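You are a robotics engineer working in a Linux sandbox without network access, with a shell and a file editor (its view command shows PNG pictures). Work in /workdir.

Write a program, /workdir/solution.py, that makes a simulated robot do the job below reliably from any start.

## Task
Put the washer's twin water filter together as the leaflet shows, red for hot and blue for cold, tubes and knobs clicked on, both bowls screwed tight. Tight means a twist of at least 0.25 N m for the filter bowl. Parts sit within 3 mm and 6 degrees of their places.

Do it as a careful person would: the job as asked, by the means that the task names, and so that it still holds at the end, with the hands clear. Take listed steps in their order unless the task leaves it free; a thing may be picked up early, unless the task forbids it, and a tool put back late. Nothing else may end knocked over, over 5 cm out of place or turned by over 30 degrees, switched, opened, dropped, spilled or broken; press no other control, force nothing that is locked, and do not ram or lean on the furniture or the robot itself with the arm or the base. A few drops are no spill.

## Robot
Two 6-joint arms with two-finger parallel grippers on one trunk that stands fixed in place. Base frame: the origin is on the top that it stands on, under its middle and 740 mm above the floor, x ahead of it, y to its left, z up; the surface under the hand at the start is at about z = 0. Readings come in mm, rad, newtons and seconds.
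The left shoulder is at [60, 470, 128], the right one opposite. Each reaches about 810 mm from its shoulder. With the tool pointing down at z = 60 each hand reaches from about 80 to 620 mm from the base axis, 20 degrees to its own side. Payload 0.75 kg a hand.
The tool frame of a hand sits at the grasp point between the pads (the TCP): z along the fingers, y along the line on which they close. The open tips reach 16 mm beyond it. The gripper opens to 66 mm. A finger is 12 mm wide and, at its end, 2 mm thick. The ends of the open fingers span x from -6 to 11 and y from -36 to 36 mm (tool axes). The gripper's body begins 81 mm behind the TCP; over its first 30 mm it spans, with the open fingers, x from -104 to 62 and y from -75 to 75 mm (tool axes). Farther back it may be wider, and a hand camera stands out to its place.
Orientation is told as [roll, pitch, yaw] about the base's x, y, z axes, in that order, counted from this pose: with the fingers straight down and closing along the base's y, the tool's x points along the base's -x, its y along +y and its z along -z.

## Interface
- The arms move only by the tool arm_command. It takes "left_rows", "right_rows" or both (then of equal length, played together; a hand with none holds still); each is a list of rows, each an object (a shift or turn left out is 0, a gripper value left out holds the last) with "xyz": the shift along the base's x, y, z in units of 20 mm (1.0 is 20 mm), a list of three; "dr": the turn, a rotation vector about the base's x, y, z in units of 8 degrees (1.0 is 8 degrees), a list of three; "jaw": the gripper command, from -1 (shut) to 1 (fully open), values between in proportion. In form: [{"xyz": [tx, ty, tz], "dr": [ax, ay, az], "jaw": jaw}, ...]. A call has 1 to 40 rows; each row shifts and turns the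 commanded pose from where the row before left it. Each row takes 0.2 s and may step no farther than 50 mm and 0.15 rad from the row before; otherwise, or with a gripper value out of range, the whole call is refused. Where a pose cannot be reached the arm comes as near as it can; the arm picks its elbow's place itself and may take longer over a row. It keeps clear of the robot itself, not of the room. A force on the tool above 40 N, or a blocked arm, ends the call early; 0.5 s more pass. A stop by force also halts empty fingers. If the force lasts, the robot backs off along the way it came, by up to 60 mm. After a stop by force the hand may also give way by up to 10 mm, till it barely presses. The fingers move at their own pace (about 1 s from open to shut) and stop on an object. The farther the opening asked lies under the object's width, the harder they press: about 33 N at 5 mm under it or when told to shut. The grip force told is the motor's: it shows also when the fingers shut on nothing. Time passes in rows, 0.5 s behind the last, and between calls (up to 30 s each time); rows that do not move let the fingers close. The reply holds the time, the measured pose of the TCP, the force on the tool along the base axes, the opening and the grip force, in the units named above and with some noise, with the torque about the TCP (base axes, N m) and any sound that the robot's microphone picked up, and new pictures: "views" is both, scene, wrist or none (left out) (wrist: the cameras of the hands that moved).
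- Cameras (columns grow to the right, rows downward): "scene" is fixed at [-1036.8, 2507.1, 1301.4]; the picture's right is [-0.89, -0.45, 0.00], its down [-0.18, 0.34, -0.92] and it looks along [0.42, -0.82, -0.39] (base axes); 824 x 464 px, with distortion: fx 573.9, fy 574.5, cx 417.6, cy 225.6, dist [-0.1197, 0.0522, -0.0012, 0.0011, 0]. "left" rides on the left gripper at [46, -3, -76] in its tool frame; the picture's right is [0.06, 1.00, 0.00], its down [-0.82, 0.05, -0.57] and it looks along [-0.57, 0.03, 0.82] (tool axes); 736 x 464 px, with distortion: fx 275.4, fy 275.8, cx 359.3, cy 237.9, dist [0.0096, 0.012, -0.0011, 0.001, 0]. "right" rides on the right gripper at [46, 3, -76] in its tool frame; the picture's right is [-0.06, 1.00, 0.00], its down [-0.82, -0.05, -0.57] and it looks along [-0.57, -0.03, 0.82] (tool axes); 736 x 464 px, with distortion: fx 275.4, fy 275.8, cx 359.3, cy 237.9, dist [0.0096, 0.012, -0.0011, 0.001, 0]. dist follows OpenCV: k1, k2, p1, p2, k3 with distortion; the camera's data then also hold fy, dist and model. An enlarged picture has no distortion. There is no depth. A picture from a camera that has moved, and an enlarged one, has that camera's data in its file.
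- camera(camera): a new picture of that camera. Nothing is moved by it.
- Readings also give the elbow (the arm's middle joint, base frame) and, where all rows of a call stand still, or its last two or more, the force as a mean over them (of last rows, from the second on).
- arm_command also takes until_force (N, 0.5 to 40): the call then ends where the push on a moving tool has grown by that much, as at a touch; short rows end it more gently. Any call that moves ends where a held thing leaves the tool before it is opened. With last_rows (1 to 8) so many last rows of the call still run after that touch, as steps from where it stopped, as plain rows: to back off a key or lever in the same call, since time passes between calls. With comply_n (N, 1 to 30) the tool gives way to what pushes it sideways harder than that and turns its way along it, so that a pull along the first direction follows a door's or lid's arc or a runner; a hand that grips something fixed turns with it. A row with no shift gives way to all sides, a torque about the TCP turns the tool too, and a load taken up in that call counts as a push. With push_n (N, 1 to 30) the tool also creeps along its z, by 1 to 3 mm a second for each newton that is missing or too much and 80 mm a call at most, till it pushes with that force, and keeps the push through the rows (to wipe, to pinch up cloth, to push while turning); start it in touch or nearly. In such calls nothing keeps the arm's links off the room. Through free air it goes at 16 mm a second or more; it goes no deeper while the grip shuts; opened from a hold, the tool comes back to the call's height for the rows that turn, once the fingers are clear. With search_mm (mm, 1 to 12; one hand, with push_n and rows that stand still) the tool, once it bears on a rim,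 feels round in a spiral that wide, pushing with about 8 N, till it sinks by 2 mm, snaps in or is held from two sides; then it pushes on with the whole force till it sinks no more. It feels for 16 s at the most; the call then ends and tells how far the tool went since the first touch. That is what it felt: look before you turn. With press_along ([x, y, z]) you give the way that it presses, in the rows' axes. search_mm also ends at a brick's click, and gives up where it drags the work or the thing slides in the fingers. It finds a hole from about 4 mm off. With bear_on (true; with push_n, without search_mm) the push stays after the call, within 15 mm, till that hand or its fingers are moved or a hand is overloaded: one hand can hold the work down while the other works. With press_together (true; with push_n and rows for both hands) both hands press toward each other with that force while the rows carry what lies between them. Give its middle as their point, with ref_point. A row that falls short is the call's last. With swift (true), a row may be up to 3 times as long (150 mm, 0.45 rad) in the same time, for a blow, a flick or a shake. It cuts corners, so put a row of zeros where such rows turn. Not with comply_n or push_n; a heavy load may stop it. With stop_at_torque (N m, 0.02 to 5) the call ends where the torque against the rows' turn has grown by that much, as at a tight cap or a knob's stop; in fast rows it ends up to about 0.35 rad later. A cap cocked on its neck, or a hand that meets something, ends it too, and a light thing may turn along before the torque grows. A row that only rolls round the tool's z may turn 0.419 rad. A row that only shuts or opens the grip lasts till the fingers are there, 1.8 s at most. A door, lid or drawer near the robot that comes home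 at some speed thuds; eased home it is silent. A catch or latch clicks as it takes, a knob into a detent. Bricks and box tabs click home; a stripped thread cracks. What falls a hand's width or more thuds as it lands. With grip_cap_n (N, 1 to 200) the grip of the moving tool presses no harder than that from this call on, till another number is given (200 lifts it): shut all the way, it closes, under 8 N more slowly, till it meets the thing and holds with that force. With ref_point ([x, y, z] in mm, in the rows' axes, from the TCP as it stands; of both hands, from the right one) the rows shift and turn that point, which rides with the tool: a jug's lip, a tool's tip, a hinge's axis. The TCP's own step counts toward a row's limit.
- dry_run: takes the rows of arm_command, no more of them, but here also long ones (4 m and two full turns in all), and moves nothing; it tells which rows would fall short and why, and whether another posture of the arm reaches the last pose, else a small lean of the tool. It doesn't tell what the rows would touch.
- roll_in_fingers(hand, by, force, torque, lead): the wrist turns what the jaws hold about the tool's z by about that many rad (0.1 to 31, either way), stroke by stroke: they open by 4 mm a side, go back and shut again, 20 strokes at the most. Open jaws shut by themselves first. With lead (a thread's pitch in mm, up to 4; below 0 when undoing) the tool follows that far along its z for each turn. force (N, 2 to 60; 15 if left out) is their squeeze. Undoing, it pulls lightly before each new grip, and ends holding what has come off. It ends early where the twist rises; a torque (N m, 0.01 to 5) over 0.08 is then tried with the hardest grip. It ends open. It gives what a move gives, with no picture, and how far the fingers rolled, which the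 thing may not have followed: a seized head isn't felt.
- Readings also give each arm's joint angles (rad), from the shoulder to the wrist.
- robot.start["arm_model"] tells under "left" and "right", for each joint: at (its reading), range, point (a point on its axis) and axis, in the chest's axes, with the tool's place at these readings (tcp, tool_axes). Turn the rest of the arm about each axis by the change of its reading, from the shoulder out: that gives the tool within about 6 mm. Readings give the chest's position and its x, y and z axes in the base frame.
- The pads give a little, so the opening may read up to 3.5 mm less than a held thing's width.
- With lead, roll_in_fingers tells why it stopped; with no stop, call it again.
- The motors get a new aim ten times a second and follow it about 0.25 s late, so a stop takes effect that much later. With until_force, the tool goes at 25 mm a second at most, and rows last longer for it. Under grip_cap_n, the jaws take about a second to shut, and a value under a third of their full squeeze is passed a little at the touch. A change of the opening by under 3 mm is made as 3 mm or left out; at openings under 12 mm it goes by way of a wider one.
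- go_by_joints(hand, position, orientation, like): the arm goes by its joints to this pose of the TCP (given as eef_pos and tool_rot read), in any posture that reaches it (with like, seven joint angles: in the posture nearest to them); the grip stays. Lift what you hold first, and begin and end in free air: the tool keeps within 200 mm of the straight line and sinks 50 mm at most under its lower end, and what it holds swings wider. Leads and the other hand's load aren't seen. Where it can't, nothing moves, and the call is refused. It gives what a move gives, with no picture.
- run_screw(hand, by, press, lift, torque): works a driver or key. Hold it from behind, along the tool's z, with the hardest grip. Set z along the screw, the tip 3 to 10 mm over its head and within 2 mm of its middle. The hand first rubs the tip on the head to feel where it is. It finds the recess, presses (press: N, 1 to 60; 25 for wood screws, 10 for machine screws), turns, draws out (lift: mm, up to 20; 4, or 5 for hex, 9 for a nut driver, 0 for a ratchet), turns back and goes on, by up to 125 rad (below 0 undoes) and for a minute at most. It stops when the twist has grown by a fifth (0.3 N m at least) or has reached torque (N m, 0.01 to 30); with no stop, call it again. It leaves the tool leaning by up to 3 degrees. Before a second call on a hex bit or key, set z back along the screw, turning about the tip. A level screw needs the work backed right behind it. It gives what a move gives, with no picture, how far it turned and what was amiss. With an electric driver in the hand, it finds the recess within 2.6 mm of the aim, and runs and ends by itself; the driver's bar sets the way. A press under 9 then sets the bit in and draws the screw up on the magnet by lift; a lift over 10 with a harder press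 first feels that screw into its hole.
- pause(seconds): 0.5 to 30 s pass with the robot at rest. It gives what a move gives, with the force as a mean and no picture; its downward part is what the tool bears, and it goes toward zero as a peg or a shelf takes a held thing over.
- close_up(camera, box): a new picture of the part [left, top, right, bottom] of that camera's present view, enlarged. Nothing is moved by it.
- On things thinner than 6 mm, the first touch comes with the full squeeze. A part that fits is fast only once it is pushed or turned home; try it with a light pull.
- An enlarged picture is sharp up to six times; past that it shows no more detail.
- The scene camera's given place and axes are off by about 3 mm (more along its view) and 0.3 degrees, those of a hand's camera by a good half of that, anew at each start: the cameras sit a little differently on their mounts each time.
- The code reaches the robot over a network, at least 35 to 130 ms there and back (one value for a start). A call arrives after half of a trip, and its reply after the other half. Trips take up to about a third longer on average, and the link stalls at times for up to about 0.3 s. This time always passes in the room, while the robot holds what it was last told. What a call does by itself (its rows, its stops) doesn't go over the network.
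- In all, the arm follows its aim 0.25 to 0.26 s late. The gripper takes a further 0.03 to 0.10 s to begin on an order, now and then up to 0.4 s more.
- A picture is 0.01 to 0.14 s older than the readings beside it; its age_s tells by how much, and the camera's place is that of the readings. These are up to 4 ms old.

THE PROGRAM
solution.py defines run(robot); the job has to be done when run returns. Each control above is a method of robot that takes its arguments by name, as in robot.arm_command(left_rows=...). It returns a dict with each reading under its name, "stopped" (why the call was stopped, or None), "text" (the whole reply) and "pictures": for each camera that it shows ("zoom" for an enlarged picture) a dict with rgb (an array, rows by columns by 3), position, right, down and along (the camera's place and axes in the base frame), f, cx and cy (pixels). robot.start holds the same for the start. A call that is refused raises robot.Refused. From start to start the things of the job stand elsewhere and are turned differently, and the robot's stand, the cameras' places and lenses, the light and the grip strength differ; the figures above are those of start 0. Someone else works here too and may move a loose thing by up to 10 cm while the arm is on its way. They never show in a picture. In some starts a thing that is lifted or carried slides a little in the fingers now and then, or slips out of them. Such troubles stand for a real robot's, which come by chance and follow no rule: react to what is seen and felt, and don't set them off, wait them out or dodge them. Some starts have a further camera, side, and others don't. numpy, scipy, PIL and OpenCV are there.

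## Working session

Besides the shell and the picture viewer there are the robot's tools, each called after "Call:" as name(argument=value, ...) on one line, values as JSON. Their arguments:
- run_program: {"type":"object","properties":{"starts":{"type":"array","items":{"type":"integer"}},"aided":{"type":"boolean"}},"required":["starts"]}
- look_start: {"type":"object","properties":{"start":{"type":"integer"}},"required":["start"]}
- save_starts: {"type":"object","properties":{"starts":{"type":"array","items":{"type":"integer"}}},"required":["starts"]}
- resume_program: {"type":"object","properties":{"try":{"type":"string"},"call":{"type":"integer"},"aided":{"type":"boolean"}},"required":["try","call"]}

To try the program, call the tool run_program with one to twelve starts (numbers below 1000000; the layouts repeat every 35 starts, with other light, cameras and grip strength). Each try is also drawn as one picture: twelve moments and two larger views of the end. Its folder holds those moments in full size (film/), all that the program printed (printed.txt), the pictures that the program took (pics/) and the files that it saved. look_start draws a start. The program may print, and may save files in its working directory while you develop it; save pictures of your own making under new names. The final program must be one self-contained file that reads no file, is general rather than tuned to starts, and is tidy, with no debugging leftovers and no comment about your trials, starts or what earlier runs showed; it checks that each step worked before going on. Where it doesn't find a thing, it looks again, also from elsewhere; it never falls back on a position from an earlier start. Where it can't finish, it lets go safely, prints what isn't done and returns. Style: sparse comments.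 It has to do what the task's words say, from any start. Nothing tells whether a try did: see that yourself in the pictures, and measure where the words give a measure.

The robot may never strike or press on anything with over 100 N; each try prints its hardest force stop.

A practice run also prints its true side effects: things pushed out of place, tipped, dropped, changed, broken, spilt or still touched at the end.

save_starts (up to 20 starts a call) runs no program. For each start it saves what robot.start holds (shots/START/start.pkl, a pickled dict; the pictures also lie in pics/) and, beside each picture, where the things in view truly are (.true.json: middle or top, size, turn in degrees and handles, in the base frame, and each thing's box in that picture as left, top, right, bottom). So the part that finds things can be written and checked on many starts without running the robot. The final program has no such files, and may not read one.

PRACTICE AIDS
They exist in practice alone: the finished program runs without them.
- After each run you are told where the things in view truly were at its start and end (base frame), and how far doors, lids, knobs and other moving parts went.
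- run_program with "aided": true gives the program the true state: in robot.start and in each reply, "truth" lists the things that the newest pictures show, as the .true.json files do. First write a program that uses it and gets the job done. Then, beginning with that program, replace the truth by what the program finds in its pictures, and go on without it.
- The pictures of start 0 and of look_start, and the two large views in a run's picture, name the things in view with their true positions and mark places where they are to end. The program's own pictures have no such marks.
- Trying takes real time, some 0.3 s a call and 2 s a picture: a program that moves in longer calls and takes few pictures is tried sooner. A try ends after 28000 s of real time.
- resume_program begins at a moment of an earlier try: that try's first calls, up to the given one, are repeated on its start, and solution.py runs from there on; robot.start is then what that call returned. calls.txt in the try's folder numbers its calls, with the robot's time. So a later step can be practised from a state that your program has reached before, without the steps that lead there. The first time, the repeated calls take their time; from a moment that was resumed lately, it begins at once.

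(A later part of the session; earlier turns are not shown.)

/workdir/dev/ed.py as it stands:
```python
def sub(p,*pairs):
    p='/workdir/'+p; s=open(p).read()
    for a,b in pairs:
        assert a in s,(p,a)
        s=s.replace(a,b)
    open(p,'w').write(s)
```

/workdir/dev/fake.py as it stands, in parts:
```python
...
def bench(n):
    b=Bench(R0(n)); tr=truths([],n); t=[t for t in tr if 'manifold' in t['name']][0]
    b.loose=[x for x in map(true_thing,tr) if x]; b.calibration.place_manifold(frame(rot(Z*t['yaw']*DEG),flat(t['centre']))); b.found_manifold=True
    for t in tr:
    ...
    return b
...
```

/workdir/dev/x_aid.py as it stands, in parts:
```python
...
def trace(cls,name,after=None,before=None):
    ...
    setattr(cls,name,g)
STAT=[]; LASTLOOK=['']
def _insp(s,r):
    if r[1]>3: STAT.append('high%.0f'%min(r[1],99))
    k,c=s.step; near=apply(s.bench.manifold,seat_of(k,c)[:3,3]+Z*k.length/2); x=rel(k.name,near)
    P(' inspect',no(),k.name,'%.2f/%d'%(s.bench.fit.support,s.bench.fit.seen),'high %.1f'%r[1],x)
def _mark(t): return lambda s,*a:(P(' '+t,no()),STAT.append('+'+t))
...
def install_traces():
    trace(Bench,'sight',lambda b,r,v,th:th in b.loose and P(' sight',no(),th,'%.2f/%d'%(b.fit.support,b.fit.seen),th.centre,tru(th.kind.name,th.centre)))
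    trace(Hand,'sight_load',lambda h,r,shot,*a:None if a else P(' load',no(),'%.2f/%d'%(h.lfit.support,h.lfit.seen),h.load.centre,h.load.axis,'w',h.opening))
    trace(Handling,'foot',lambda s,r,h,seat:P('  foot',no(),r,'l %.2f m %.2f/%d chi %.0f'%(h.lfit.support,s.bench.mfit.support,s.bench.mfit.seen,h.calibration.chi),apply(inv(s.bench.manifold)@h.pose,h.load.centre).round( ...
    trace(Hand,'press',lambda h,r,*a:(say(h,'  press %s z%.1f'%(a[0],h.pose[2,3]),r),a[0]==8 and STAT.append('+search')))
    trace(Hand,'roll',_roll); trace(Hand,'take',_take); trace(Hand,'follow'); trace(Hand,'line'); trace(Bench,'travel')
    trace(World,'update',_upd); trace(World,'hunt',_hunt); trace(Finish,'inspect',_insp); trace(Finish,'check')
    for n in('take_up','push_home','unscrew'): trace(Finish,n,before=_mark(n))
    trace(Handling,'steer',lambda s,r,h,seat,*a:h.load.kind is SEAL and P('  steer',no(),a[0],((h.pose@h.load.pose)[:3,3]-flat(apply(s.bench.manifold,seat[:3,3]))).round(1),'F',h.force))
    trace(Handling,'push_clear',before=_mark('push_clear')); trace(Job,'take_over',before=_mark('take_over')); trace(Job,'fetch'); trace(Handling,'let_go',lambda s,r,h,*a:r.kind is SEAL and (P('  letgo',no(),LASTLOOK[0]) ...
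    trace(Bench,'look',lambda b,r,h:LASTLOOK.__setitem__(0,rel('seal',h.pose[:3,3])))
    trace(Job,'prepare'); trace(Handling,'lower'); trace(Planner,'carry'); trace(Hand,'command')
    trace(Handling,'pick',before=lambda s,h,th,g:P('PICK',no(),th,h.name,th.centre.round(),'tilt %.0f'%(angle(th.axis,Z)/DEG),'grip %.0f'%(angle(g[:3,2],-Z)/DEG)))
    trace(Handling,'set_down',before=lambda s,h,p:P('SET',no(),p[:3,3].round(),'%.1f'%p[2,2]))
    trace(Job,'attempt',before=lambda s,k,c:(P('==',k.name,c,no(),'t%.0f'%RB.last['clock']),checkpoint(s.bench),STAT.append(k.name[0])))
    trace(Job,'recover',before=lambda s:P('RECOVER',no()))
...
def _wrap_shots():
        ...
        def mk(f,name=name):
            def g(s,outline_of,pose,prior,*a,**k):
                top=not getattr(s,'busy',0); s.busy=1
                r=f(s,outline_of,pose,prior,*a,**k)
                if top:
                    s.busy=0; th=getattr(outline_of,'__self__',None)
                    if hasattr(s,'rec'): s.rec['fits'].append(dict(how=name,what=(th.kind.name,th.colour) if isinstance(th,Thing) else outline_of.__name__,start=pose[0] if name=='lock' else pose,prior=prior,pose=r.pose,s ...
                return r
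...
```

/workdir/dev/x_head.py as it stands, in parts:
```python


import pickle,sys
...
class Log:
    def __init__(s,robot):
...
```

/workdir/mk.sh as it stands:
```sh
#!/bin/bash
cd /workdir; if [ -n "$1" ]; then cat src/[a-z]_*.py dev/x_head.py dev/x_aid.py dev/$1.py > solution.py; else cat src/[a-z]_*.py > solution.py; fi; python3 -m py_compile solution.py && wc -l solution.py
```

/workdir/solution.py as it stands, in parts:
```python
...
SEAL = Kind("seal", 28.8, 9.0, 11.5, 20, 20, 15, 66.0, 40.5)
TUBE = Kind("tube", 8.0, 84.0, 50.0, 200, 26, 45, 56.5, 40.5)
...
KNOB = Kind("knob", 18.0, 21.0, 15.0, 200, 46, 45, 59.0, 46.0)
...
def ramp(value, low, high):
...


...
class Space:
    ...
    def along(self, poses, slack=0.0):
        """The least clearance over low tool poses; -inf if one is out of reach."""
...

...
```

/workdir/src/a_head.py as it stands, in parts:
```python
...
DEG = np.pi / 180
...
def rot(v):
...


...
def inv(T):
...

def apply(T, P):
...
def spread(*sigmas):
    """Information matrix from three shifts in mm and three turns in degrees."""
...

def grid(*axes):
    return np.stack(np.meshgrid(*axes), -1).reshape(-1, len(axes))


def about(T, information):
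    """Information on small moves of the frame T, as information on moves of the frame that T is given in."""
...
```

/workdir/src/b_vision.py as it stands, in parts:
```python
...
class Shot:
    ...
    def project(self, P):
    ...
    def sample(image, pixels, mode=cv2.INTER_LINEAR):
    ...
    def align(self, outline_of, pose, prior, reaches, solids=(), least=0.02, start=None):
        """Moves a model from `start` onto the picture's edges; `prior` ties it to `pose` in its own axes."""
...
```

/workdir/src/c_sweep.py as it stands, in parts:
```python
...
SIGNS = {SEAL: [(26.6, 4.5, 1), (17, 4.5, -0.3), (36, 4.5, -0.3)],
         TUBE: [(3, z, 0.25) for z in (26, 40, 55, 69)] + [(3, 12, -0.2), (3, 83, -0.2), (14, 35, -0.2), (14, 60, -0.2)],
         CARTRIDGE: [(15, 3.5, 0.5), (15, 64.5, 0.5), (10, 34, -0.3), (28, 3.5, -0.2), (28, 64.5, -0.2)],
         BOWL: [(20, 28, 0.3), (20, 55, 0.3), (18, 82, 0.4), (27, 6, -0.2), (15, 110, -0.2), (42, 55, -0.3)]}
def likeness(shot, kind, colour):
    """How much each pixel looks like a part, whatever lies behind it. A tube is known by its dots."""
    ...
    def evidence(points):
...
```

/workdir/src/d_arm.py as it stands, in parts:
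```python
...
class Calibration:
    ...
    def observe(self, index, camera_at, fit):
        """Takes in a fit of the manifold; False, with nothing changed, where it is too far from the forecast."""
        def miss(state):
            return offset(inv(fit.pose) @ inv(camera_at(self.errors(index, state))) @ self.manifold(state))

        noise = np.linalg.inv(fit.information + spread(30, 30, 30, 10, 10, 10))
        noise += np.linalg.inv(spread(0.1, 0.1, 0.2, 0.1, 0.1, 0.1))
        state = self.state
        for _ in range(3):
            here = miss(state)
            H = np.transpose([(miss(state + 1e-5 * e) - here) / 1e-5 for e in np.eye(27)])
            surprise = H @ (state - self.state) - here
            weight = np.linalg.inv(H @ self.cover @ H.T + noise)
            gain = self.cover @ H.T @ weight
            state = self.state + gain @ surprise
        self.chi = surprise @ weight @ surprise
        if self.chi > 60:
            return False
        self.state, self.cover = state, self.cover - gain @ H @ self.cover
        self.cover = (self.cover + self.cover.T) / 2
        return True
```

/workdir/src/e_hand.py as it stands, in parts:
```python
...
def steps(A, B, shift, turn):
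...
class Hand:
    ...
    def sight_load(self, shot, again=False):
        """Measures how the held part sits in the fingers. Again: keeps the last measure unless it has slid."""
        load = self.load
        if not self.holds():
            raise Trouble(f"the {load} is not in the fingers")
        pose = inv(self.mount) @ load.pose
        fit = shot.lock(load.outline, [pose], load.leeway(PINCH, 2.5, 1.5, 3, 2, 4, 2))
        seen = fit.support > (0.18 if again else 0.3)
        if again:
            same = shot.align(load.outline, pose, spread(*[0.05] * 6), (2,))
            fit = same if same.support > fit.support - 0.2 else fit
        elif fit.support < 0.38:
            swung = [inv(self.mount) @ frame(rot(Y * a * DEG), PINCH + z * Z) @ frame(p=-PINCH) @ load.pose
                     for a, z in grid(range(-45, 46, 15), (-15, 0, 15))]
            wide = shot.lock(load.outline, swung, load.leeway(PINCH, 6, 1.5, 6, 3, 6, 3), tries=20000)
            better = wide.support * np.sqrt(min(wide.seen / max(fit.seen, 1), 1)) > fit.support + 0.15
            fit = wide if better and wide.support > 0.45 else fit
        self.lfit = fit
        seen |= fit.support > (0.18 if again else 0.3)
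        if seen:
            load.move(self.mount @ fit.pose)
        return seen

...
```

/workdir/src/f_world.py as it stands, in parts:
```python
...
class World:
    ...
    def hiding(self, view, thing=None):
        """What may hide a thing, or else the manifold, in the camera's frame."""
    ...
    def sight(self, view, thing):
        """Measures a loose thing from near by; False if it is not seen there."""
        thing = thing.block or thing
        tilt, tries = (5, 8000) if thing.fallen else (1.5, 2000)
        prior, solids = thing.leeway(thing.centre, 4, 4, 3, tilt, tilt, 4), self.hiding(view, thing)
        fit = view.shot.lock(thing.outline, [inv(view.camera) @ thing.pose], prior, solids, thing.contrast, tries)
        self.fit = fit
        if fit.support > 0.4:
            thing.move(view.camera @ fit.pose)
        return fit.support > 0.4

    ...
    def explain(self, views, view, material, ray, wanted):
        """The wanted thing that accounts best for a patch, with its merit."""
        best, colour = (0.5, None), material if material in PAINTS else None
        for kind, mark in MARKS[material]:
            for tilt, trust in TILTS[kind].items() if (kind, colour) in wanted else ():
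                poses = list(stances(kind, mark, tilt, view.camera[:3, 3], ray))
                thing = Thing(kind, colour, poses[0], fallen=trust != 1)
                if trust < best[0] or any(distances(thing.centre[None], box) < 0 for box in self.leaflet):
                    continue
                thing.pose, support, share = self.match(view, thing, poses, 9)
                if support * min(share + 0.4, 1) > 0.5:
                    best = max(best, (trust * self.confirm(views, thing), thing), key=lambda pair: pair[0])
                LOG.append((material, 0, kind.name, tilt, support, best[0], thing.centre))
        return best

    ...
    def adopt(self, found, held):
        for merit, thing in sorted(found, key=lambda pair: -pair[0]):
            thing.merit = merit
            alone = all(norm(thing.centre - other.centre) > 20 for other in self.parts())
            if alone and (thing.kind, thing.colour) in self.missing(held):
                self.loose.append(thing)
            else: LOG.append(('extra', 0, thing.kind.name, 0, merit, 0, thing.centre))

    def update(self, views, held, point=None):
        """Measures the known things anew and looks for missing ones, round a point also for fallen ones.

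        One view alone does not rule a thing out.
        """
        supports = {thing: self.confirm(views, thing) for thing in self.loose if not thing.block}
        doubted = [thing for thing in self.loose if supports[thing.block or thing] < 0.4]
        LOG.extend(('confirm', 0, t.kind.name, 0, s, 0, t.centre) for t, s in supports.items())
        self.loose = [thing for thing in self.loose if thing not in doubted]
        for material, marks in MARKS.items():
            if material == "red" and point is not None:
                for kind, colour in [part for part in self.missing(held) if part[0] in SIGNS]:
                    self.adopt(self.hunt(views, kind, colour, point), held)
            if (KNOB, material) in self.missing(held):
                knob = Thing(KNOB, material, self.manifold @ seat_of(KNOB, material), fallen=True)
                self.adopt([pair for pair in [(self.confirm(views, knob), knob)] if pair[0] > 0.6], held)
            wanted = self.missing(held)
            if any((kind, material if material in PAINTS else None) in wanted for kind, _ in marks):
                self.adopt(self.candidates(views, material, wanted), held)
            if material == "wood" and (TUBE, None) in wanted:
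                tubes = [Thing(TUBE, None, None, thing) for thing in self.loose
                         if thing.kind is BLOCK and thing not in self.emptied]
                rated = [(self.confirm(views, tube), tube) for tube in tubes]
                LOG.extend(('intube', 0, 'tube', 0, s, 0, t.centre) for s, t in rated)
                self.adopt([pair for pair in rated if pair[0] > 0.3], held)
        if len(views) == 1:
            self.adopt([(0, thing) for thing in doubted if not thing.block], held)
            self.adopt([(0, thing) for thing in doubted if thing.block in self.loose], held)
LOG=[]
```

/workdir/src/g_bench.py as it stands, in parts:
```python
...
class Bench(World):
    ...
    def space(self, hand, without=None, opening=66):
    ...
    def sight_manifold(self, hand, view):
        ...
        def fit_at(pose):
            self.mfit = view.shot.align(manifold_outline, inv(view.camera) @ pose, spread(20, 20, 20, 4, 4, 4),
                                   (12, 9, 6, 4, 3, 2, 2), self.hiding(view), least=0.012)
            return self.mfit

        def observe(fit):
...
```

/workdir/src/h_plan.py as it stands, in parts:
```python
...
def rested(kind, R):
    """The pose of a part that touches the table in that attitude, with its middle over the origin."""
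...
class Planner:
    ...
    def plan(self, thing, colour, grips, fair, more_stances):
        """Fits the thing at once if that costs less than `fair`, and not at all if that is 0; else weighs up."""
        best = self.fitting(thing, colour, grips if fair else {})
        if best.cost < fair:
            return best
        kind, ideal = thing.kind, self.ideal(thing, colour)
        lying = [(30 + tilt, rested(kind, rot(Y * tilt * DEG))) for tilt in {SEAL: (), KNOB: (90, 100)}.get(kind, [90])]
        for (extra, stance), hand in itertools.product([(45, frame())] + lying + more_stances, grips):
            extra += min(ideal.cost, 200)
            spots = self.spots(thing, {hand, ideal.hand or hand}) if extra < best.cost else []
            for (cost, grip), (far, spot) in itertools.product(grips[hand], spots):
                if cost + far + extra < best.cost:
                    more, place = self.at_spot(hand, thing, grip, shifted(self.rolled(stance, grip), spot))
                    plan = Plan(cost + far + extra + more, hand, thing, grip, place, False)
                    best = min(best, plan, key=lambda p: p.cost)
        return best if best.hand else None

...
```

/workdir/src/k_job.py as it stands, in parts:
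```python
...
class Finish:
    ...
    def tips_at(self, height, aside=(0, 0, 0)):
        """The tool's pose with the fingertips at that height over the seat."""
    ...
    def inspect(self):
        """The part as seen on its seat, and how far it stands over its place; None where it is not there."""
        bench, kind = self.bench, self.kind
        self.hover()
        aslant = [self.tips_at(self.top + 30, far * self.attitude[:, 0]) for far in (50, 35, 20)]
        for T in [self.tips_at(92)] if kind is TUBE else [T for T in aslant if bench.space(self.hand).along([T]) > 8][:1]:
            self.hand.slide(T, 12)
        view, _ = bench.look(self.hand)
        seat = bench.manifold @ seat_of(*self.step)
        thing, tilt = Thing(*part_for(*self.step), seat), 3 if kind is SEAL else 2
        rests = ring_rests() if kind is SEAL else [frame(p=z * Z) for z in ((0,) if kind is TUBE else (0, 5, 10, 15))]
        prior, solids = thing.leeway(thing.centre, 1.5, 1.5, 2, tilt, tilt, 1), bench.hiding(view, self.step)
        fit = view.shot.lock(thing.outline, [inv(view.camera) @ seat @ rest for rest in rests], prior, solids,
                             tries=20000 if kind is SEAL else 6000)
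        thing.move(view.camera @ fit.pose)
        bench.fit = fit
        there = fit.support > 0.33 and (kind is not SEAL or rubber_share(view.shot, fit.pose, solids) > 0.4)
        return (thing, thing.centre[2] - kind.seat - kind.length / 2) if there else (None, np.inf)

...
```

```bash
cd /workdir && cat src/b_vision.py src/c_search.py src/c_sweep.py
```

```text
# Colour features, on pictures scaled so that the table is (1, 1, 1). Each peaks on its own material.
RED, BLUE, BRASS = np.array([1.0, -1, 0]), np.array([-1.0, 0, 1]), np.array([1.0, 0, -1])
BLACK, PLATE = np.array([-0.33, -0.33, -0.33]), np.array([-1.0, -0.3, 0.7])
CLEAR, STEEL, RUBBER = 2 * BLUE, np.array([-1.0, -0.5, 0.8]), BLACK + 0.8 * BLUE

# A solid is a cylinder: foot, axis, radius, length.
Solid = namedtuple("Solid", "foot axis radius length")
Box = namedtuple("Box", "pose half")
# Outline points with their tangents, the way to the side where the feature is lower, and the feature.
Outline = namedtuple("Outline", "points tangents outward features")


def moved(T, s):
    return Solid(apply(T, s.foot), T[:3, :3] @ s.axis, s.radius, s.length)


def skin(body):
    """Points on a solid or a box."""
    if isinstance(body, Box):
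        return apply(body.pose, grid(*[np.linspace(-1, 1, 5)] * 3) * body.half)
    a, z = grid(np.arange(12) * np.pi / 6, np.linspace(0, body.length, 5)).T
    return apply(frame(turn_onto(Z, body.axis), body.foot), np.c_[body.radius * np.cos(a), body.radius * np.sin(a), z])


def blocked(eye, points, solids, beyond=1.0):
    """Which sight lines from the eye, up to `beyond` times the way to the points, pass through a solid."""
    hit = np.zeros(len(points), bool)
    d = points - eye
    for s in solids:
        e = eye - s.foot
        ez, dz = e @ s.axis, d @ s.axis + 1e-9
        er, dr = e - ez * s.axis, d - dz[:, None] * s.axis
        a, b = (dr * dr).sum(1) + 1e-9, dr @ er
        disc = b * b - a * (er @ er - s.radius ** 2)
        root = np.sqrt(np.maximum(disc, 0))
        ends = np.sort([-ez / dz, (s.length - ez) / dz], axis=0)
        near = np.maximum(np.maximum((-b - root) / a, ends[0]), 0)
        far = np.minimum(np.minimum((-b + root) / a, ends[1]), beyond)
        hit |= (disc > 0) & (near < far)
    return hit


def join(parts):
    return Outline(*(np.concatenate(column) for column in zip(*parts)))


def subset(outline, keep):
    return Outline(*(column[keep] for column in outline))


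def segment(a, b, outward, feature, step=4.0):
    a, b = np.array(a, float), np.array(b, float)
    n = max(2, int(norm(b - a) / step))
    ones = np.ones((n, 1))
    return Outline(a + (np.arange(n)[:, None] + 0.5) / n * (b - a), ones * unit(b - a), ones * outward, ones * feature)


def lathe(profile, eye, step=3.0):
    """Visible edges of a body of revolution about z.

    The profile runs anticlockwise through (radius, height, feature of the face that follows).
    """
    parts, faces = [], []
    for (r0, z0, feature), (r1, z1, _) in zip(profile, profile[1:]):
        faces.append((unit([z1 - z0, r0 - r1]), unit([r1 - r0, z1 - z0]), feature))
    heading, away = np.arctan2(eye[1], eye[0]), np.hypot(eye[0], eye[1]) + 1e-9
    for i, (r, z, _) in enumerate(profile[:-1]):
        normal, along, feature = faces[i]
        if feature is not None and abs(normal[0]) > 1e-6:
            c = (r - (eye[2] - z) * normal[1] / normal[0]) / away
            for a in (heading + np.arccos(c), heading - np.arccos(c)) if abs(c) < 1 else ():
                e = np.array([np.cos(a), np.sin(a), 0])
                r1, z1 = profile[i + 1][:2]
                if np.hypot(r1 - r, z1 - z) > step:
                    parts.append(segment(r * e + z * Z, r1 * e + z1 * Z, normal[0] * e + normal[1] * Z, feature, step))
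        if i == 0:
            continue
        a = np.linspace(0, 2 * np.pi, max(12, int(2 * np.pi * r / step)), endpoint=False)
        e = np.c_[np.cos(a), np.sin(a), 0 * a]
        points, tangents = r * e + z * Z, np.c_[-e[:, 1], e[:, 0], 0 * a]
        pair = faces[i - 1], faces[i]
        front = [((n[0] * e + n[1] * Z) * (eye - points)).sum(1) > 0 for n, _, _ in pair]
        convex = pair[0][1] @ pair[1][0] > 0
        for k, sign in ((0, 1), (1, -1)):
            _, way, own = pair[k]
            other = pair[1 - k][2]
            if own is None:
                continue
            keep = front[k] & ~front[1 - k] & convex
            if other is None:
                keep = keep | (front[0] & front[1])
            outward = sign * (way[0] * e + way[1] * Z)
            parts.append(subset(Outline(points, tangents, outward, np.tile(own, (len(a), 1))), keep))
    return join(parts)


def box_outline(box, eye, feature):
    parts = []
    for a, b in itertools.combinations([X, Y, Z, -X, -Y, -Z], 2):
        front = [n @ apply(inv(box.pose), eye) > abs(n) @ box.half for n in (a, b)]
        if a @ b == 0 and front[0] != front[1]:
            middle, side = (a + b) * box.half, np.cross(a, b) * (box.half - 2)
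            parts.append(carried(box.pose, segment(middle - side, middle + side, unit(a + b), feature, 2)))
    return join(parts)


def carried(T, outline):
    R = T[:3, :3]
    return Outline(apply(T, outline.points), outline.tangents @ R.T, outline.outward @ R.T, outline.features)


# The manifold's frame lies under the middle of its plate, x towards COLD, y away from the labels.
HEAD, VALVE = 58.0, 128.0
NECK_TOP, STEM_TOP = 61.0, 59.0
SIDES = {"red": -1, "blue": 1}
LABEL = (32.5, 147.5, -56.4, -35.4)


def brass_solids():
    solids = []
    for s in (-1, 1):
        solids += [Solid(np.array([s * HEAD, 0, 10]), Z, 31, 29.5), Solid(np.array([s * HEAD, 0, 39]), Z, 23.6, 22),
                   Solid(np.array([s * VALVE, 0, 10]), Z, 15.9, 25), Solid(np.array([s * VALVE, 0, 35]), Z, 10, 11),
                   Solid(np.array([s * HEAD, 0, 25.2]), s * X, 11.3, 100),
                   Solid(np.array([s * HEAD, 0, 25.2]), Y, 11.3, 58)]
    return solids


BRASS_SOLIDS = brass_solids()


def manifold_outline(eye):
    plate, brass = [], []
    for n, half, across in ((X, 160, 60), (-X, 160, 60), (Y, 60, 160), (-Y, 60, 160)):
        middle = n * (half - 0.6) + Z * (0.6 if eye @ n > half else 9.4)
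        side = np.cross(Z, n) * (across - 3)
        plate.append(segment(middle - side, middle + side, unit(n + (-Z if eye @ n > half else Z)), PLATE, 5))
    u0, u1, v0, v1 = LABEL
    for s, feature in ((-1, RED), (1, BLUE)):
        a, b, c, d = (np.array([s * u, v, 10.2]) for u, v in ((u0, v0), (u1, v0), (u1, v1), (u0, v1)))
        plate += [segment(a, b, -Y, feature, 3), segment(b, c, s * X, feature, 2),
                  segment(c, d, Y, feature, 3), segment(d, a, -s * X, feature, 2)]
    for s in BRASS_SOLIDS:
        T = frame(turn_onto(Z, s.axis), s.foot)
        profile = [(0, 0, BRASS), (s.radius, 0, BRASS), (s.radius, s.length, BRASS), (0, s.length, None)]
        brass.append(carried(T, lathe(profile, apply(inv(T), eye))))
    plate, brass = join(plate), join(brass)
    slim = [Solid(s.foot + 0.5 * s.axis, s.axis, s.radius - 0.5, s.length - 1) for s in BRASS_SOLIDS]
    wide = [s._replace(radius=s.radius + 1) for s in BRASS_SOLIDS]
    return join([subset(plate, ~blocked(eye, plate.points, wide)),
                 subset(brass, ~blocked(eye, brass.points, slim, 3))])


def finger(points, side, opening):
    return (np.array(points, float) + [0, opening / 2, 0]) * [1, side, 1]


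FINGER_SHADOW = [(9.3, -0.5, 16.8), (-1.4, -0.3, 16.8), (-36, 9.4, -78), (-36, 300, -78), (25.9, 300, -43),
                 (25.9, 17, -43)]
FINGER_EDGES = [((9.93, 1.2, 12.87), (18.24, 20.97, -30.34), X + Z), ((7.4, -0.1, 16.63), (1.5, -0.15, 16.63), -Y),
                ((-3.08, 0.36, 12.09), (-26.3, 6.87, -51.44), -Y)]


def finger_outline(opening):
    return join([segment(*finger((a, b), side, opening), outward * [1, side, 1], BLACK, 1.5)
                 for a, b, outward in FINGER_EDGES for side in (-1, 1)])


Fit = namedtuple("Fit", "pose support seen information")


class Shot:
    """A hand camera's picture. Poses of models are given in the camera's frame."""

    def __init__(self, picture, mount, opening):
        self.image = cv2.GaussianBlur(picture["rgb"].astype(np.float32), (0, 0), 0.8)
        self.focal = np.array([picture["f"], picture.get("fy", picture["f"])], float)
        self.centre = np.array([picture["cx"], picture["cy"]], float)
        self.dist = np.array(picture.get("dist", np.zeros(5)), float)
        self.free = np.ones(self.image.shape[:2], np.uint8)
        for side in (-1, 1):
            corners = self.pinhole(apply(inv(mount), finger(FINGER_SHADOW, side, opening)))
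            cv2.fillPoly(self.free, [np.round(corners).astype(np.int32)], 0)
        self.free = cv2.erode(self.free, np.ones((7, 7), np.uint8), borderValue=0)

    def pinhole(self, P):
        return P[:, :2] / np.maximum(P[:, 2:], 1) * self.focal + self.centre

    def project(self, P):
        P = np.reshape(P, (-1, 3))
        x, y = np.clip(P[:, :2] / np.maximum(P[:, 2:], 1e-3), -3, 3).T
        k1, k2, p1, p2, k3 = self.dist
        r = x * x + y * y
        gain = 1 + r * (k1 + r * (k2 + r * k3))
        u = x * gain + 2 * p1 * x * y + p2 * (r + 2 * x * x)
        v = y * gain + p1 * (r + 2 * y * y) + 2 * p2 * x * y
        return np.c_[u, v] * self.focal + self.centre

    def rays(self, pixels):
        K = np.array([[self.focal[0], 0, self.centre[0]], [0, self.focal[1], self.centre[1]], [0, 0, 1]])
        xy = cv2.undistortPoints(np.array(pixels, float).reshape(-1, 1, 2), K, self.dist).reshape(-1, 2)
        return unit(np.c_[xy, np.ones(len(xy))])

    @staticmethod
    def sample(image, pixels, mode=cv2.INTER_LINEAR):
        grid = np.float32(pixels if pixels.ndim == 3 else pixels[:, None])
        values = cv2.remap(image, grid, None, mode, borderValue=0)
        return values if pixels.ndim == 3 else values[:, 0]

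    def shows(self, P):
        return (self.sample(self.free, self.project(P), cv2.INTER_NEAREST) > 0) & (np.reshape(P, (-1, 3))[:, 2] > 15)

    def edges(self, outline_of, pose, reach, solids=(), least=0.02):
        """The model's outline points in view, their normals in the picture, and where an edge was found on each."""
        eye = inv(pose)[:3, 3]
        outline = outline_of(eye)
        P = apply(pose, outline.points)
        if len(P):
            keep = self.shows(P) & ~blocked(np.zeros(3), P, solids)
            outline, P = subset(outline, keep), P[keep]
        if len(P) < 5:
            return None
        at = self.project(P)
        tangent = unit(self.project(P + 0.1 * outline.tangents @ pose[:3, :3].T) - at)
        normal = np.c_[tangent[:, 1], -tangent[:, 0]]
        normal *= np.sign(((self.project(P + 0.1 * outline.outward @ pose[:3, :3].T) - at) * normal).sum(1))[:, None]
        steps = np.arange(-reach - 1.5, reach + 1.6, 0.5)
        lines = at[:, None] + normal[:, None] * steps[:, None]
        colours = sum(self.sample(self.image, lines + k * tangent[:, None]) for k in (-1.2, 0, 1.2)) / 3
        values = (colours * outline.features[:, None]).sum(2)
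        fall = (values[:, :-4] - values[:, 4:]) / 2
        fall *= self.sample(self.free, lines[:, 2:-2], cv2.INTER_NEAREST)
        before, here, after, steps = fall[:, :-2], fall[:, 1:-1], fall[:, 2:], steps[3:-3]
        merit = np.where((here >= before) & (here > after), here, 0) * np.exp(-0.7 * (steps / reach) ** 2)
        rows, best = np.arange(len(P)), merit.argmax(1)
        a, b, c = before[rows, best], here[rows, best], after[rows, best]
        gap = steps[best] + 0.25 * np.clip((a - c) / (a - 2 * b + c - 1e-9), -1, 1)
        strength = np.where(merit[rows, best] > 0, np.clip(b / least - 1, 0, 1), 0)
        return outline.points, normal, at + normal * gap[:, None], strength

    def align(self, outline_of, pose, prior, reaches, solids=(), least=0.02, start=None):
        """Moves a model from `start` onto the picture's edges; `prior` ties it to `pose` in its own axes."""
        expected, pose = pose, pose if start is None else start
        for reach in reaches:
            found = self.edges(outline_of, pose, reach, solids, least)
            if found is None:
                return Fit(expected, 0.0, 0, np.zeros((6, 6)))
            points, normal, target, strength = found
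            for scale in (0.6 * reach, 0.4 * reach, 0.3 * reach):
                P = apply(pose, points)
                miss = ((self.project(P) - target) * normal).sum(1)
                pull = np.c_[normal, -(normal * P[:, :2]).sum(1) / P[:, 2]] * self.focal[0] / P[:, 2:] @ pose[:3, :3]
                J = np.c_[pull, np.cross(points, pull)]
                weight = strength / (1 + (miss / scale) ** 2) ** 2 / (1 + 0.1 * reach ** 2)
                information = J.T @ (J * weight[:, None])
                away = offset(inv(expected) @ pose)
                pose = pose @ nudge(-np.linalg.solve(information + prior, J.T @ (weight * miss) + prior @ away))
        return Fit(pose, float(np.mean(strength * (np.abs(miss) < 1.2))), len(points), information)

    def draw(self, outline_of, pose, prior, solids, least, tries):
        """The best few of many poses drawn from the prior, each with the contrast across its outline."""
        outline = outline_of(inv(pose)[:3, 3])
        outline = subset(outline, ~blocked(np.zeros(3), apply(pose, outline.points), solids))
        if len(outline.points) < 5:
            return []
        outline = subset(outline, np.linspace(0, len(outline.points) - 1, 80).astype(int))
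        moves = np.random.default_rng(0).standard_normal((tries, 6)) @ np.linalg.inv(np.linalg.cholesky(prior))
        turns = pose[:3, :3] @ Rotation.from_rotvec(moves[:, 3:]).as_matrix()
        sides = np.r_[outline.points - 1.5 * outline.outward, outline.points + 2 * outline.outward]
        pixels = self.project(sides @ turns.transpose(0, 2, 1) + apply(pose, moves[:, :3])[:, None])
        pixels = pixels.reshape(tries, -1, 2)
        inner, outer = np.split(self.sample(self.image, pixels), 2, axis=1)
        free = np.minimum(*np.split(self.sample(self.free, pixels, cv2.INTER_NEAREST), 2, axis=1))
        scores = (np.clip(((inner - outer) * outline.features).sum(2) / (8 * least), -0.3, 1) * free).sum(1)
        return [(scores[k], pose, pose @ nudge(moves[k])) for k in np.argsort(-scores)[:4]]

    def lock(self, outline_of, poses, prior, solids=(), least=0.02, tries=2000):
        """Like align, but for several guesses, and starting from the best of many poses round them."""
        drawn = [d for pose in poses for d in self.draw(outline_of, pose, prior, solids, least, tries // len(poses))]
        drawn = [(0, poses[0], poses[0])] + sorted(drawn, key=lambda d: -d[0])[:4]
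        fits = [self.align(outline_of, pose, prior, (5, 3, 2, 2), solids, least, start) for _, pose, start in drawn]
        return max(fits, key=lambda fit: fit.support * np.sqrt(fit.seen))

    def clear_of(self, clouds):
        """The free pixels that none of these convex clouds of points covers."""
        free = self.free.copy()
        for cloud in clouds:
            ahead = cloud[cloud[:, 2] > 0.25 * np.linalg.norm(cloud, axis=1)]
            if len(ahead) > 2:
                cv2.fillConvexPoly(free, cv2.convexHull(np.int32(self.project(ahead))), 0)
        return cv2.erode(free, np.ones((5, 5), np.uint8))


def ramp(value, low, high):
    return np.clip((value - low) / (high - low), 0, 1)


def materials(shot):
    """How much each pixel looks like each material, from 0 to 1."""
    r, g, b = cv2.split(cv2.GaussianBlur(shot.image, (0, 0), 0.6) + 0.04)
    light, cool = (r + g + b) / 3, b / r
    around = cv2.morphologyEx(light, cv2.MORPH_CLOSE, np.ones((21, 21), np.uint8))
    red, blue = ramp(r / g, 1.8, 2.3) * ramp(b / g, 0.7, 0.9), ramp(cool, 1.8, 2.3)
    maps = {"red": red, "blue": blue,
            "brass": ramp(b / g, 0.8, 0.65) * ramp(r / g, 2.0, 1.7),
            "wood": ramp(cool, 0.8, 0.72) * ramp(r / g, 1.08, 1.13) * ramp(r / g, 1.6, 1.45),
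            "dark": ramp(light / around, 0.76, 0.66) * ramp(np.abs(np.log(cool / 1.05)), 0.3, 0.2),
            "rubber": ramp(cool, 0.5, 0.65) * ramp(light, 0.5, 0.38),
            "paper": ramp(cool, 1.04, 1.09) * ramp(cool, 1.24, 1.18) * ramp(light, 0.75, 0.9),
            "grey": ramp(cool, 1.1, 1.2) * (1 - blue),
            "table": ramp(np.abs(np.log(cool)), 0.16, 0.1) * ramp(light, 0.3, 0.42)}
    return {name: np.float32(value * shot.free) for name, value in maps.items()}


def rubber_share(shot, pose, solids):
    """How much of a seal's top face, where it would show in that pose, looks like rubber."""
    points = apply(pose, [rot(Z * a) @ [27.3, 0, SEAL.length] for a in np.arange(36) * 10 * DEG])
    shown = shot.shows(points) & ~blocked(np.zeros(3), points, solids)
    return shot.sample(materials(shot)["rubber"], shot.project(points)) @ shown / max(shown.sum(), 1)


# A shot with the camera's pose and the robot's own bodies as they stood.
View = namedtuple("View", "shot camera robot")


def search_manifold(view):
    """The manifold's rough place in the base frame, from a top view of the picture."""
    cell, corner, half = 5.0, np.array([-250.0, -600.0]), 38
    points = apply(inv(view.camera), grid(np.arange(190), np.arange(240), [2]) * cell + np.r_[corner, 0])
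    seen = materials(view.shot)
    layers = cv2.merge([seen["red"], seen["blue"], seen["grey"] + seen["brass"] - seen["table"]])
    top = view.shot.sample(cv2.GaussianBlur(layers, (0, 0), 1.5), view.shot.project(points).reshape(240, 190, 2))
    top *= (points[:, 2] > 20).reshape(240, 190, 1)
    dx, dy = np.meshgrid(*[np.arange(-half, half + 1) * cell] * 2)
    best = (-np.inf, None)
    for yaw in np.arange(0, 360, 4) * DEG:
        u, v = dx * np.cos(yaw) + dy * np.sin(yaw), dy * np.cos(yaw) - dx * np.sin(yaw)
        label = (abs(u) > LABEL[0]) & (abs(u) < LABEL[1]) & (v > LABEL[2]) & (v < LABEL[3])
        plate, rim = (abs(u) < 160) & (abs(v) < 60), (abs(u) < 175) & (abs(v) < 75)
        template = np.dstack([6 * (label & (u < 0)), 6 * (label & (u > 0)), (plate & ~label) - 0.7 * (rim & ~plate)])
        _, score, _, at = cv2.minMaxLoc(cv2.matchTemplate(top, np.float32(template), cv2.TM_CCORR))
        if score > best[0]:
            best = score, frame(rot(Z * yaw), np.r_[corner + (np.array(at) + half) * cell, 0])
    return best[1]


LEAFLET_FACE = frame(rot(-X * 30 * DEG))


def search_leaflet(views):
    """The leaflet with its stand, as a box. It leans back and faces the robot from the far side of the table."""
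    u, h = np.linspace(-195, 195, 14), np.linspace(20, 230, 8)
    inner = apply(LEAFLET_FACE, np.r_[grid(u, [0], [8, 25]), grid([-202, -185, 185, 202], [0], h)])
    outer = np.r_[grid(u, [-8, -25], [0]), apply(LEAFLET_FACE, grid([-235, -218, 218, 235], [0], h))]
    papers = [cv2.GaussianBlur(materials(view.shot)["paper"] - 0.5 * view.shot.free, (0, 0), 2) for view in views]

    def score(x, y, yaw):
        places, total = grid(x, y, [0]), 0
        points = (np.r_[inner, outer] @ rot(Z * yaw).T + places[:, None]).reshape(-1, 3)
        for view, paper in zip(views, papers):
            P = apply(inv(view.camera), points)
            pixels = view.shot.project(P).reshape(len(places), -1, 2)
            total = total + view.shot.sample(paper, pixels) * (P[:, 2] > 20).reshape(len(places), -1)
        total = np.subtract(*np.split(total, 2, axis=1)).mean(1)
        return total.max(), *places[total.argmax(), :2], yaw

    best = max(score(np.arange(280, 680, 20), np.arange(-320, 321, 20), yaw) for yaw in np.arange(-114, -65, 8) * DEG)
    fine = np.arange(-20, 21, 4)
    merit, x, y, yaw = max(score(best[1] + fine, best[2] + fine, best[3] + k * DEG) for k in range(-6, 7))
    middle = frame(rot(Z * yaw), (x, y, 0)) @ LEAFLET_FACE @ frame(p=(0, 145, 153))
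    return [Box(middle, np.array([216, 150, 158]))] if merit > 0.5 else []


# For each material: the kinds that show it, with the height along the part of the middle of that patch.
MARKS = {"wood": [(BLOCK, 16)], "red": [(KNOB, 15), (CARTRIDGE, 65)], "blue": [(KNOB, 15), (CARTRIDGE, 65)],
         "grey": [(BOWL, 52)], "dark": [(SEAL, 5)]}
# The tilts at which each kind can rest, with how much a fit counts. An upturned knob also fits as an upright one.
TILTS = {SEAL: {0: 1}, CARTRIDGE: {0: 1, 90: 0.85}, BOWL: {90: 1, 0: 0.85, 180: 0.85},
         KNOB: {0: 1, 180: 1.35, 85: 0.9}, BLOCK: {0: 1}}


def patches(view, material, known):
    """Patches of a material that the known bodies do not explain, by their distance and sight line."""
    shot = view.shot
    clear = shot.clear_of([apply(inv(view.camera), skin(body)) for body in known + view.robot])
    mask = np.uint8(materials(shot)[material] * clear > 0.5)
    _, _, stats, middles = cv2.connectedComponentsWithStats(cv2.morphologyEx(mask, cv2.MORPH_CLOSE, np.ones((3, 3))))
    for pixels, middle in zip(stats[1:, 4], middles[1:]):
        ray = view.camera[:3, :3] @ shot.rays(middle)[0]
        distance = (view.camera[2, 3] - 20) / max(-ray[2], 1e-3)
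        x, y, _ = view.camera[:3, 3] + distance * ray
        area = pixels * (distance / shot.focal[0]) ** 2
        if distance < 800 and -130 < x < 700 and abs(y) < 650 and 250 < area < 16000:
            yield distance, ray


def stances(kind, mark, tilt, eye, ray):
    """Poses of a part at rest on the table, tilted by that much, whose mark lies on the sight line."""
    yaws = range(0, 90, 15) if kind is BLOCK else range(0, 360, 20) if tilt % 180 else [0]
    lowest = np.sin(tilt * DEG) * kind.radius - min(np.cos(tilt * DEG), 0) * kind.length
    for yaw in yaws:
        R = rot(Z * yaw * DEG) @ rot(Y * tilt * DEG)
        yield frame(R, eye + ray * (lowest + mark * R[2, 2] - eye[2]) / ray[2] - mark * R[:, 2])


# Circles round a part's axis on which its material shows, or does not: radius, height, weight.
SIGNS = {SEAL: [(26.6, 4.5, 1), (17, 4.5, -0.3), (36, 4.5, -0.3)],
         TUBE: [(3, z, 0.25) for z in (26, 40, 55, 69)] + [(3, 12, -0.2), (3, 83, -0.2), (14, 35, -0.2), (14, 60, -0.2)],
         CARTRIDGE: [(15, 3.5, 0.5), (15, 64.5, 0.5), (10, 34, -0.3), (28, 3.5, -0.2), (28, 64.5, -0.2)],
         BOWL: [(20, 28, 0.3), (20, 55, 0.3), (18, 82, 0.4), (27, 6, -0.2), (15, 110, -0.2), (42, 55, -0.3)]}


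def likeness(shot, kind, colour):
    """How much each pixel looks like a part, whatever lies behind it. A tube is known by its dots."""
    seen = materials(shot)
    r, g, b = cv2.split(shot.image + 0.04)
    light, neutral = (r + g + b) / 3, ramp(b / r, 0.55, 0.7) * ramp(b / r, 1.7, 1.4)
    if kind is SEAL:
        around = cv2.morphologyEx(light, cv2.MORPH_CLOSE, np.ones((21, 21), np.uint8))
        return neutral * seen["rubber"] * ramp(light / around, 0.92, 0.66)
    if kind is TUBE:
        smooth = np.log(cv2.GaussianBlur(light, (0, 0), 0.7))
        xx, yy, xy = (cv2.Sobel(smooth, -1, *order) / 4 for order in ((2, 0), (0, 2), (1, 1)))
        pits = ramp((xx + yy) / 2 - np.hypot((xx - yy) / 2, xy), 0.004, 0.03)
        return ramp(cv2.GaussianBlur(pits * neutral * ramp(cv2.blur(light, (7, 7)), 0.3, 0.45), (0, 0), 2.5), 0.01, 0.13)
    return seen["grey"] * ramp(light, 0.6, 0.8) if kind is BOWL else seen[colour]


def evidence_in(views, kind, colour, known):
    """A function that gives, for rows of points, the mean likeness to a part in the views that show them."""
    maps = []
    for view in views:
        clear = view.shot.clear_of([apply(inv(view.camera), skin(body)) for body in known + view.robot])
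        maps.append(cv2.GaussianBlur(np.float32(np.dstack([likeness(view.shot, kind, colour) * clear, clear])), (0, 0), 1))

    def evidence(points):
        total = sum(view.shot.sample(image, view.shot.project(apply(inv(view.camera), points)).reshape(len(points), -1, 2))
                    for view, image in zip(views, maps))
        return total[..., 0] / np.maximum(total[..., 1], 2.5)

    return evidence


def sweep(evidence, kind, point):
    """Likely poses of a fallen part round a point, with their scores: drawn at random, then bred from the best."""
    rng, a = np.random.default_rng(0), np.arange(12) * np.pi / 6
    model = np.vstack([np.c_[r * np.cos(a + z), r * np.sin(a + z), 0 * a + z - kind.length / 2] for r, z, _ in SIGNS[kind]])
    weights = np.repeat([weight / 12 for _, _, weight in SIGNS[kind]], 12)
    cells = grid(*[np.arange(-240.0, 241, 4)] * 2, np.arange(4, 120, 4)) + flat(point)
    chance = np.float64(evidence(cells.reshape(-1, 121, 3))).ravel() ** 3 + 1e-9
    turns = Rotation.random(20000, rng).as_matrix()
    centres = rng.choice(cells, 20000, p=chance / chance.sum())
    centres -= np.einsum("nij,nj->ni", turns, rng.choice(model[weights > 0], 20000))
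    for play, keep in ((6, 100), (4, 50), (2.5, 30), (1.5, 20), (1, 20), (0, 8)):
        axes = turns[:, :, 2]
        lowest = centres[:, 2] - np.hypot(*axes.T[:2]) * kind.radius - np.abs(axes[:, 2]) * kind.length / 2
        scores = evidence(model @ turns.transpose(0, 2, 1) + centres[:, None]) @ weights + np.minimum(lowest + 5, 0) / 20
        order, best = np.argsort(-scores), []
        while len(best) < keep and len(order):
            best.append(order[0])
            apart = np.linalg.norm(centres[order] - centres[order[0]], axis=1) > 20
            order = order[apart | (axes[order] @ axes[order[0]] < 0.8)]
        found = [(scores[k], frame(turns[k], centres[k] - axes[k] * kind.length / 2)) for k in best]
        moves = rng.standard_normal((150 * len(best), 6)) * play
        moves[::150] = 0
        centres = np.repeat(centres[best], 150, 0) + moves[:, :3]
        turns = Rotation.from_rotvec(moves[:, 3:] / 30).as_matrix() @ np.repeat(turns[best], 150, 0)
    return found


def flipped(pose, height):
    """The pose turned upside down about a point on its axis."""
    return pose @ frame(rot(X * np.pi), 2 * height * Z)


def plain_end(view, pose):
    """How well the edges of a tube's plain end show in that pose, be it lighter or darker than its ground."""
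    def wall(sign):
        return lambda eye: lathe([(0, 0, sign * BLACK), (8, 0, sign * BLACK), (8, 12, None), (8, 13, None)], eye, 2)

    found = [view.shot.edges(wall(sign), inv(view.camera) @ pose, 2.5, least=0.015) for sign in (1, -1)]
    return np.maximum(found[0][3], found[1][3]).mean() if found[0] else 0
```

```bash
cd /workdir/dev && ./r <<'E'
from ed import sub
sub('src/a_head.py',("** 2)\n\n\n\ndef grid","** 2)\n\n\ndef grid"))
sub('src/d_arm.py',("""        self.chi = surprise @ weight @ surprise
        if self.chi > 60:
""","""        if surprise @ weight @ surprise > 60:
"""))
sub('src/e_hand.py',("        self.lfit = fit\n",""))
sub('src/k_job.py',("        bench.fit = fit\n",""),
("""        aslant = [self.tips_at(self.top + 30, far * self.attitude[:, 0]) for far in (50, 35, 20)]
        for T in [self.tips_at(92)] if kind is TUBE else [T for T in aslant if bench.space(self.hand).along([T]) > 8][:1]:
""","""        aslant = [self.tips_at(self.top + 30, far * self.attitude[:, 0]) for far in (50, 35, 20)]
        roomy = [T for T in aslant if bench.space(self.hand).along([T]) > 8]
        for T in [self.tips_at(92)] if kind is TUBE else roomy[:1]:
"""))
sub('src/g_bench.py',("""            self.mfit = view.shot.align(manifold_outline, inv(view.camera) @ pose, spread(20, 20, 20, 4, 4, 4),
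                                   (12, 9, 6, 4, 3, 2, 2), self.hiding(view), least=0.012)
            return self.mfit
""","""            return view.shot.align(manifold_outline, inv(view.camera) @ pose, spread(20, 20, 20, 4, 4, 4),
                                   (12, 9, 6, 4, 3, 2, 2), self.hiding(view), least=0.012)
"""))
sub('src/f_world.py',("        self.fit = fit\n",""),
("                LOG.append((material, 0, kind.name, tilt, support, best[0], thing.centre))\n",""),
("""        for merit, thing in sorted(found, key=lambda pair: -pair[0]):
            thing.merit = merit
""","""        for _, thing in sorted(found, key=lambda pair: -pair[0]):
"""),
("            else: LOG.append(('extra', 0, thing.kind.name, 0, merit, 0, thing.centre))\n",""),
("        LOG.extend(('confirm', 0, t.kind.name, 0, s, 0, t.centre) for t, s in supports.items())\n",""),
("                LOG.extend(('intube', 0, 'tube', 0, s, 0, t.centre) for s, t in rated)\n",""),
("LOG=[]\n",""))
sub('src/c_sweep.py',
("""         TUBE: [(3, z, 0.25) for z in (26, 40, 55, 69)] + [(3, 12, -0.2), (3, 83, -0.2), (14, 35, -0.2), (14, 60, -0.2)],
""","""         TUBE: [(3, 26, 0.25), (3, 40, 0.25), (3, 55, 0.25), (3, 69, 0.25),
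                (3, 12, -0.2), (3, 83, -0.2), (14, 35, -0.2), (14, 60, -0.2)],
"""),
("""        return ramp(cv2.GaussianBlur(pits * neutral * ramp(cv2.blur(light, (7, 7)), 0.3, 0.45), (0, 0), 2.5), 0.01, 0.13)
""","""        bright = ramp(cv2.blur(light, (7, 7)), 0.3, 0.45)
        return ramp(cv2.GaussianBlur(pits * neutral * bright, (0, 0), 2.5), 0.01, 0.13)
"""),
("""        maps.append(cv2.GaussianBlur(np.float32(np.dstack([likeness(view.shot, kind, colour) * clear, clear])), (0, 0), 1))
""","""        layers = np.dstack([likeness(view.shot, kind, colour) * clear, clear])
        maps.append(cv2.GaussianBlur(np.float32(layers), (0, 0), 1))
"""),
("""        total = sum(view.shot.sample(image, view.shot.project(apply(inv(view.camera), points)).reshape(len(points), -1, 2))
                    for view, image in zip(views, maps))
""","""        total = 0
        for (shot, camera, _), layers in zip(views, maps):
            total += shot.sample(layers, shot.project(apply(inv(camera), points)).reshape(len(points), -1, 2))
"""),
("""    model = np.vstack([np.c_[r * np.cos(a + z), r * np.sin(a + z), 0 * a + z - kind.length / 2] for r, z, _ in SIGNS[kind]])
""","""    model = np.vstack([np.c_[r * np.cos(a + z), r * np.sin(a + z), np.full(12, z - kind.length / 2)]
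                       for r, z, _ in SIGNS[kind]])
"""),
("""        scores = evidence(model @ turns.transpose(0, 2, 1) + centres[:, None]) @ weights + np.minimum(lowest + 5, 0) / 20
""","""        scores = evidence(model @ turns.transpose(0, 2, 1) + centres[:, None]) @ weights
        scores += np.minimum(lowest + 5, 0) / 20
"""))
sub('src/h_plan.py',("""        lying = [(30 + tilt, rested(kind, rot(Y * tilt * DEG))) for tilt in {SEAL: (), KNOB: (90, 100)}.get(kind, [90])]
""","""        tilts = {SEAL: (), KNOB: (90, 100)}.get(kind, [90])
        lying = [(30 + tilt, rested(kind, rot(Y * tilt * DEG))) for tilt in tilts]
"""))
sub('src/b_vision.py',("""        grid = np.float32(pixels if pixels.ndim == 3 else pixels[:, None])
        values = cv2.remap(image, grid, None, mode, borderValue=0)
""","""        rows = np.float32(pixels if pixels.ndim == 3 else pixels[:, None])
        values = cv2.remap(image, rows, None, mode, borderValue=0)
"""),
("""        steps = np.arange(-reach - 1.5, reach + 1.6, 0.5)
        lines = at[:, None] + normal[:, None] * steps[:, None]
""","""        across = np.arange(-reach - 1.5, reach + 1.6, 0.5)
        lines = at[:, None] + normal[:, None] * across[:, None]
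"""),
("before, here, after, steps = fall[:, :-2], fall[:, 1:-1], fall[:, 2:], steps[3:-3]","before, here, after, across = fall[:, :-2], fall[:, 1:-1], fall[:, 2:], across[3:-3]"),
("(steps / reach)","(across / reach)"),("gap = steps[best]","gap = across[best]"))
# dev traces: take the fits from wrappers instead
sub('dev/x_aid.py',("s.bench.fit.support,s.bench.fit.seen","FIT['thing'].support,FIT['thing'].seen"),
("b.fit.support,b.fit.seen","FIT['thing'].support,FIT['thing'].seen"),
("'%.2f/%d'%(h.lfit.support,h.lfit.seen)","'%.2f/%d'%(FIT['thing'].support,FIT['thing'].seen)"),
("'l %.2f m %.2f/%d chi %.0f'%(h.lfit.support,s.bench.mfit.support,s.bench.mfit.seen,h.calibration.chi)","'l %.2f m %.2f/%d'%(FIT['lock'].support,FIT['m'].support,FIT['m'].seen)"),
("th=getattr(outline_of,'__self__',None)\n","th=getattr(outline_of,'__self__',None); FIT['thing' if th else 'm']=FIT[name]=r\n"),
("STAT=[]; ","STAT=[]; FIT={}; LOG=[]; "),
("    trace(World,'update',_upd);","    trace(World,'confirm',lambda w,r,views,t:LOG.append(('confirm',0,t.kind.name,0,r)))\n    trace(World,'update',_upd);"))
E
cd /workdir; grep -n "LOG" dev/*.py | cut -c1-120 | head; ./mk.sh; awk 'length>120{print FILENAME": "FNR": "length}' solution.py; python3 -m pyflakes solution.py 2>&1 | head; python3 -m pycodestyle --max-line-length=120 solution.py 2>&1 | head -30
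```

```text
dev/t16.py:16:    w.leaflet=search_leaflet(views); t1=time.time(); LOG.clear()
dev/t16.py:19:    w.update(views,[]); print('time %.1f %.1f'%(t1-t0,time.time()-t1),len(LOG))
dev/t16.py:21:        for l in LOG: print('  %s %.0f %s %d %.2f %.2f'%l[:6],l[6].round())
dev/t16.py:27:    print('   ',*o,'MISSED' if TT else '',*['%s %s'%(x,x.centre.round()) for x in TT],[(l[2],round(l[4],2)
dev/t26.py:4:    w=world_of(c); V=views_of(c); tc=np.array(c['true']['centre'],float); LOG.clear()
dev/t26.py:6:    print(c['name'],'z%d/%d'%(tc[2],c['true']['tilt']),' '.join('%.2f: %s/%d'%(s,(t.centre-tc).round(),angl
dev/x_aid.py:46:STAT=[]; FIT={}; LOG=[]; LASTLOOK=['']
dev/x_aid.py:54:    P(' update',no(),len(views),' '.join('%s%s:%.2f'%(l[0][0],l[2][:2],l[4]) for l in LOG if l[0] in('co
dev/x_aid.py:65:    trace(World,'confirm',lambda w,r,views,t:LOG.append(('confirm',0,t.kind.name,0,r)))
2165 solution.py
python3.13: No module named pyflakes
python3.13: No module named pycodestyle
```

```bash
cd /workdir; python3 - <<'E'
import ast,re,collections
s=open('solution.py').read(); t=ast.parse(s); L=s.split('\n')
names=collections.Counter(re.findall(r'[A-Za-z_]\w*',s))
for n in ast.walk(t):
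    if isinstance(n,(ast.FunctionDef,ast.ClassDef)) and names[n.name]<2: print('unused def',n.name)
    if isinstance(n,ast.Name) and isinstance(n.ctx,ast.Store) and names[n.id]<2: print('unused var',n.id)
for f in ast.walk(t):
    if isinstance(f,ast.FunctionDef):
        st={n.id for n in ast.walk(f) if isinstance(n,ast.Name) and isinstance(n.ctx,ast.Store)}|{a.arg for a in f.args.args}
        ld={n.id for n in ast.walk(f) if isinstance(n,ast.Name) and isinstance(n.ctx,ast.Load)}
        if st-ld-{'_','self'}: print('local unused',f.name,st-ld)
prev=None
for n in t.body:
    a=min([n.lineno]+[d.lineno for d in getattr(n,'decorator_list',[])])-1
    while L[a-1].startswith('#'): a-=1
    b=0
    while a-1-b>=0 and L[a-1-b]=='': b+=1
    need=isinstance(n,(ast.FunctionDef,ast.ClassDef)) or isinstance(prev,(ast.FunctionDef,ast.ClassDef))
    if (need and b!=2) or b>2: print('blank',n.lineno,b,L[a][:50])
    prev=n
E
./mk.sh all
```

```text
unused def run
unused def __str__
local unused lathe {'_', 'along'}
blank 102 1 # Colour features, on pictures scaled so that the 
2305 solution.py
```

```bash
cd /workdir; sed -i '1i\\' src/b_vision.py; sed -i 's/normal, along, feature = faces\[i\]/normal, _, feature = faces[i]/' src/b_vision.py; ./mk.sh all; python3 -c "
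for l in (0,25,32,27,14,9,10,22): print(l,[s for s in range(340,380) if s%35==l])"
```

```text
2306 solution.py
0 [350]
25 [340, 375]
32 [347]
27 [342, 377]
14 [364]
9 [359]
10 [360]
22 [372]
```

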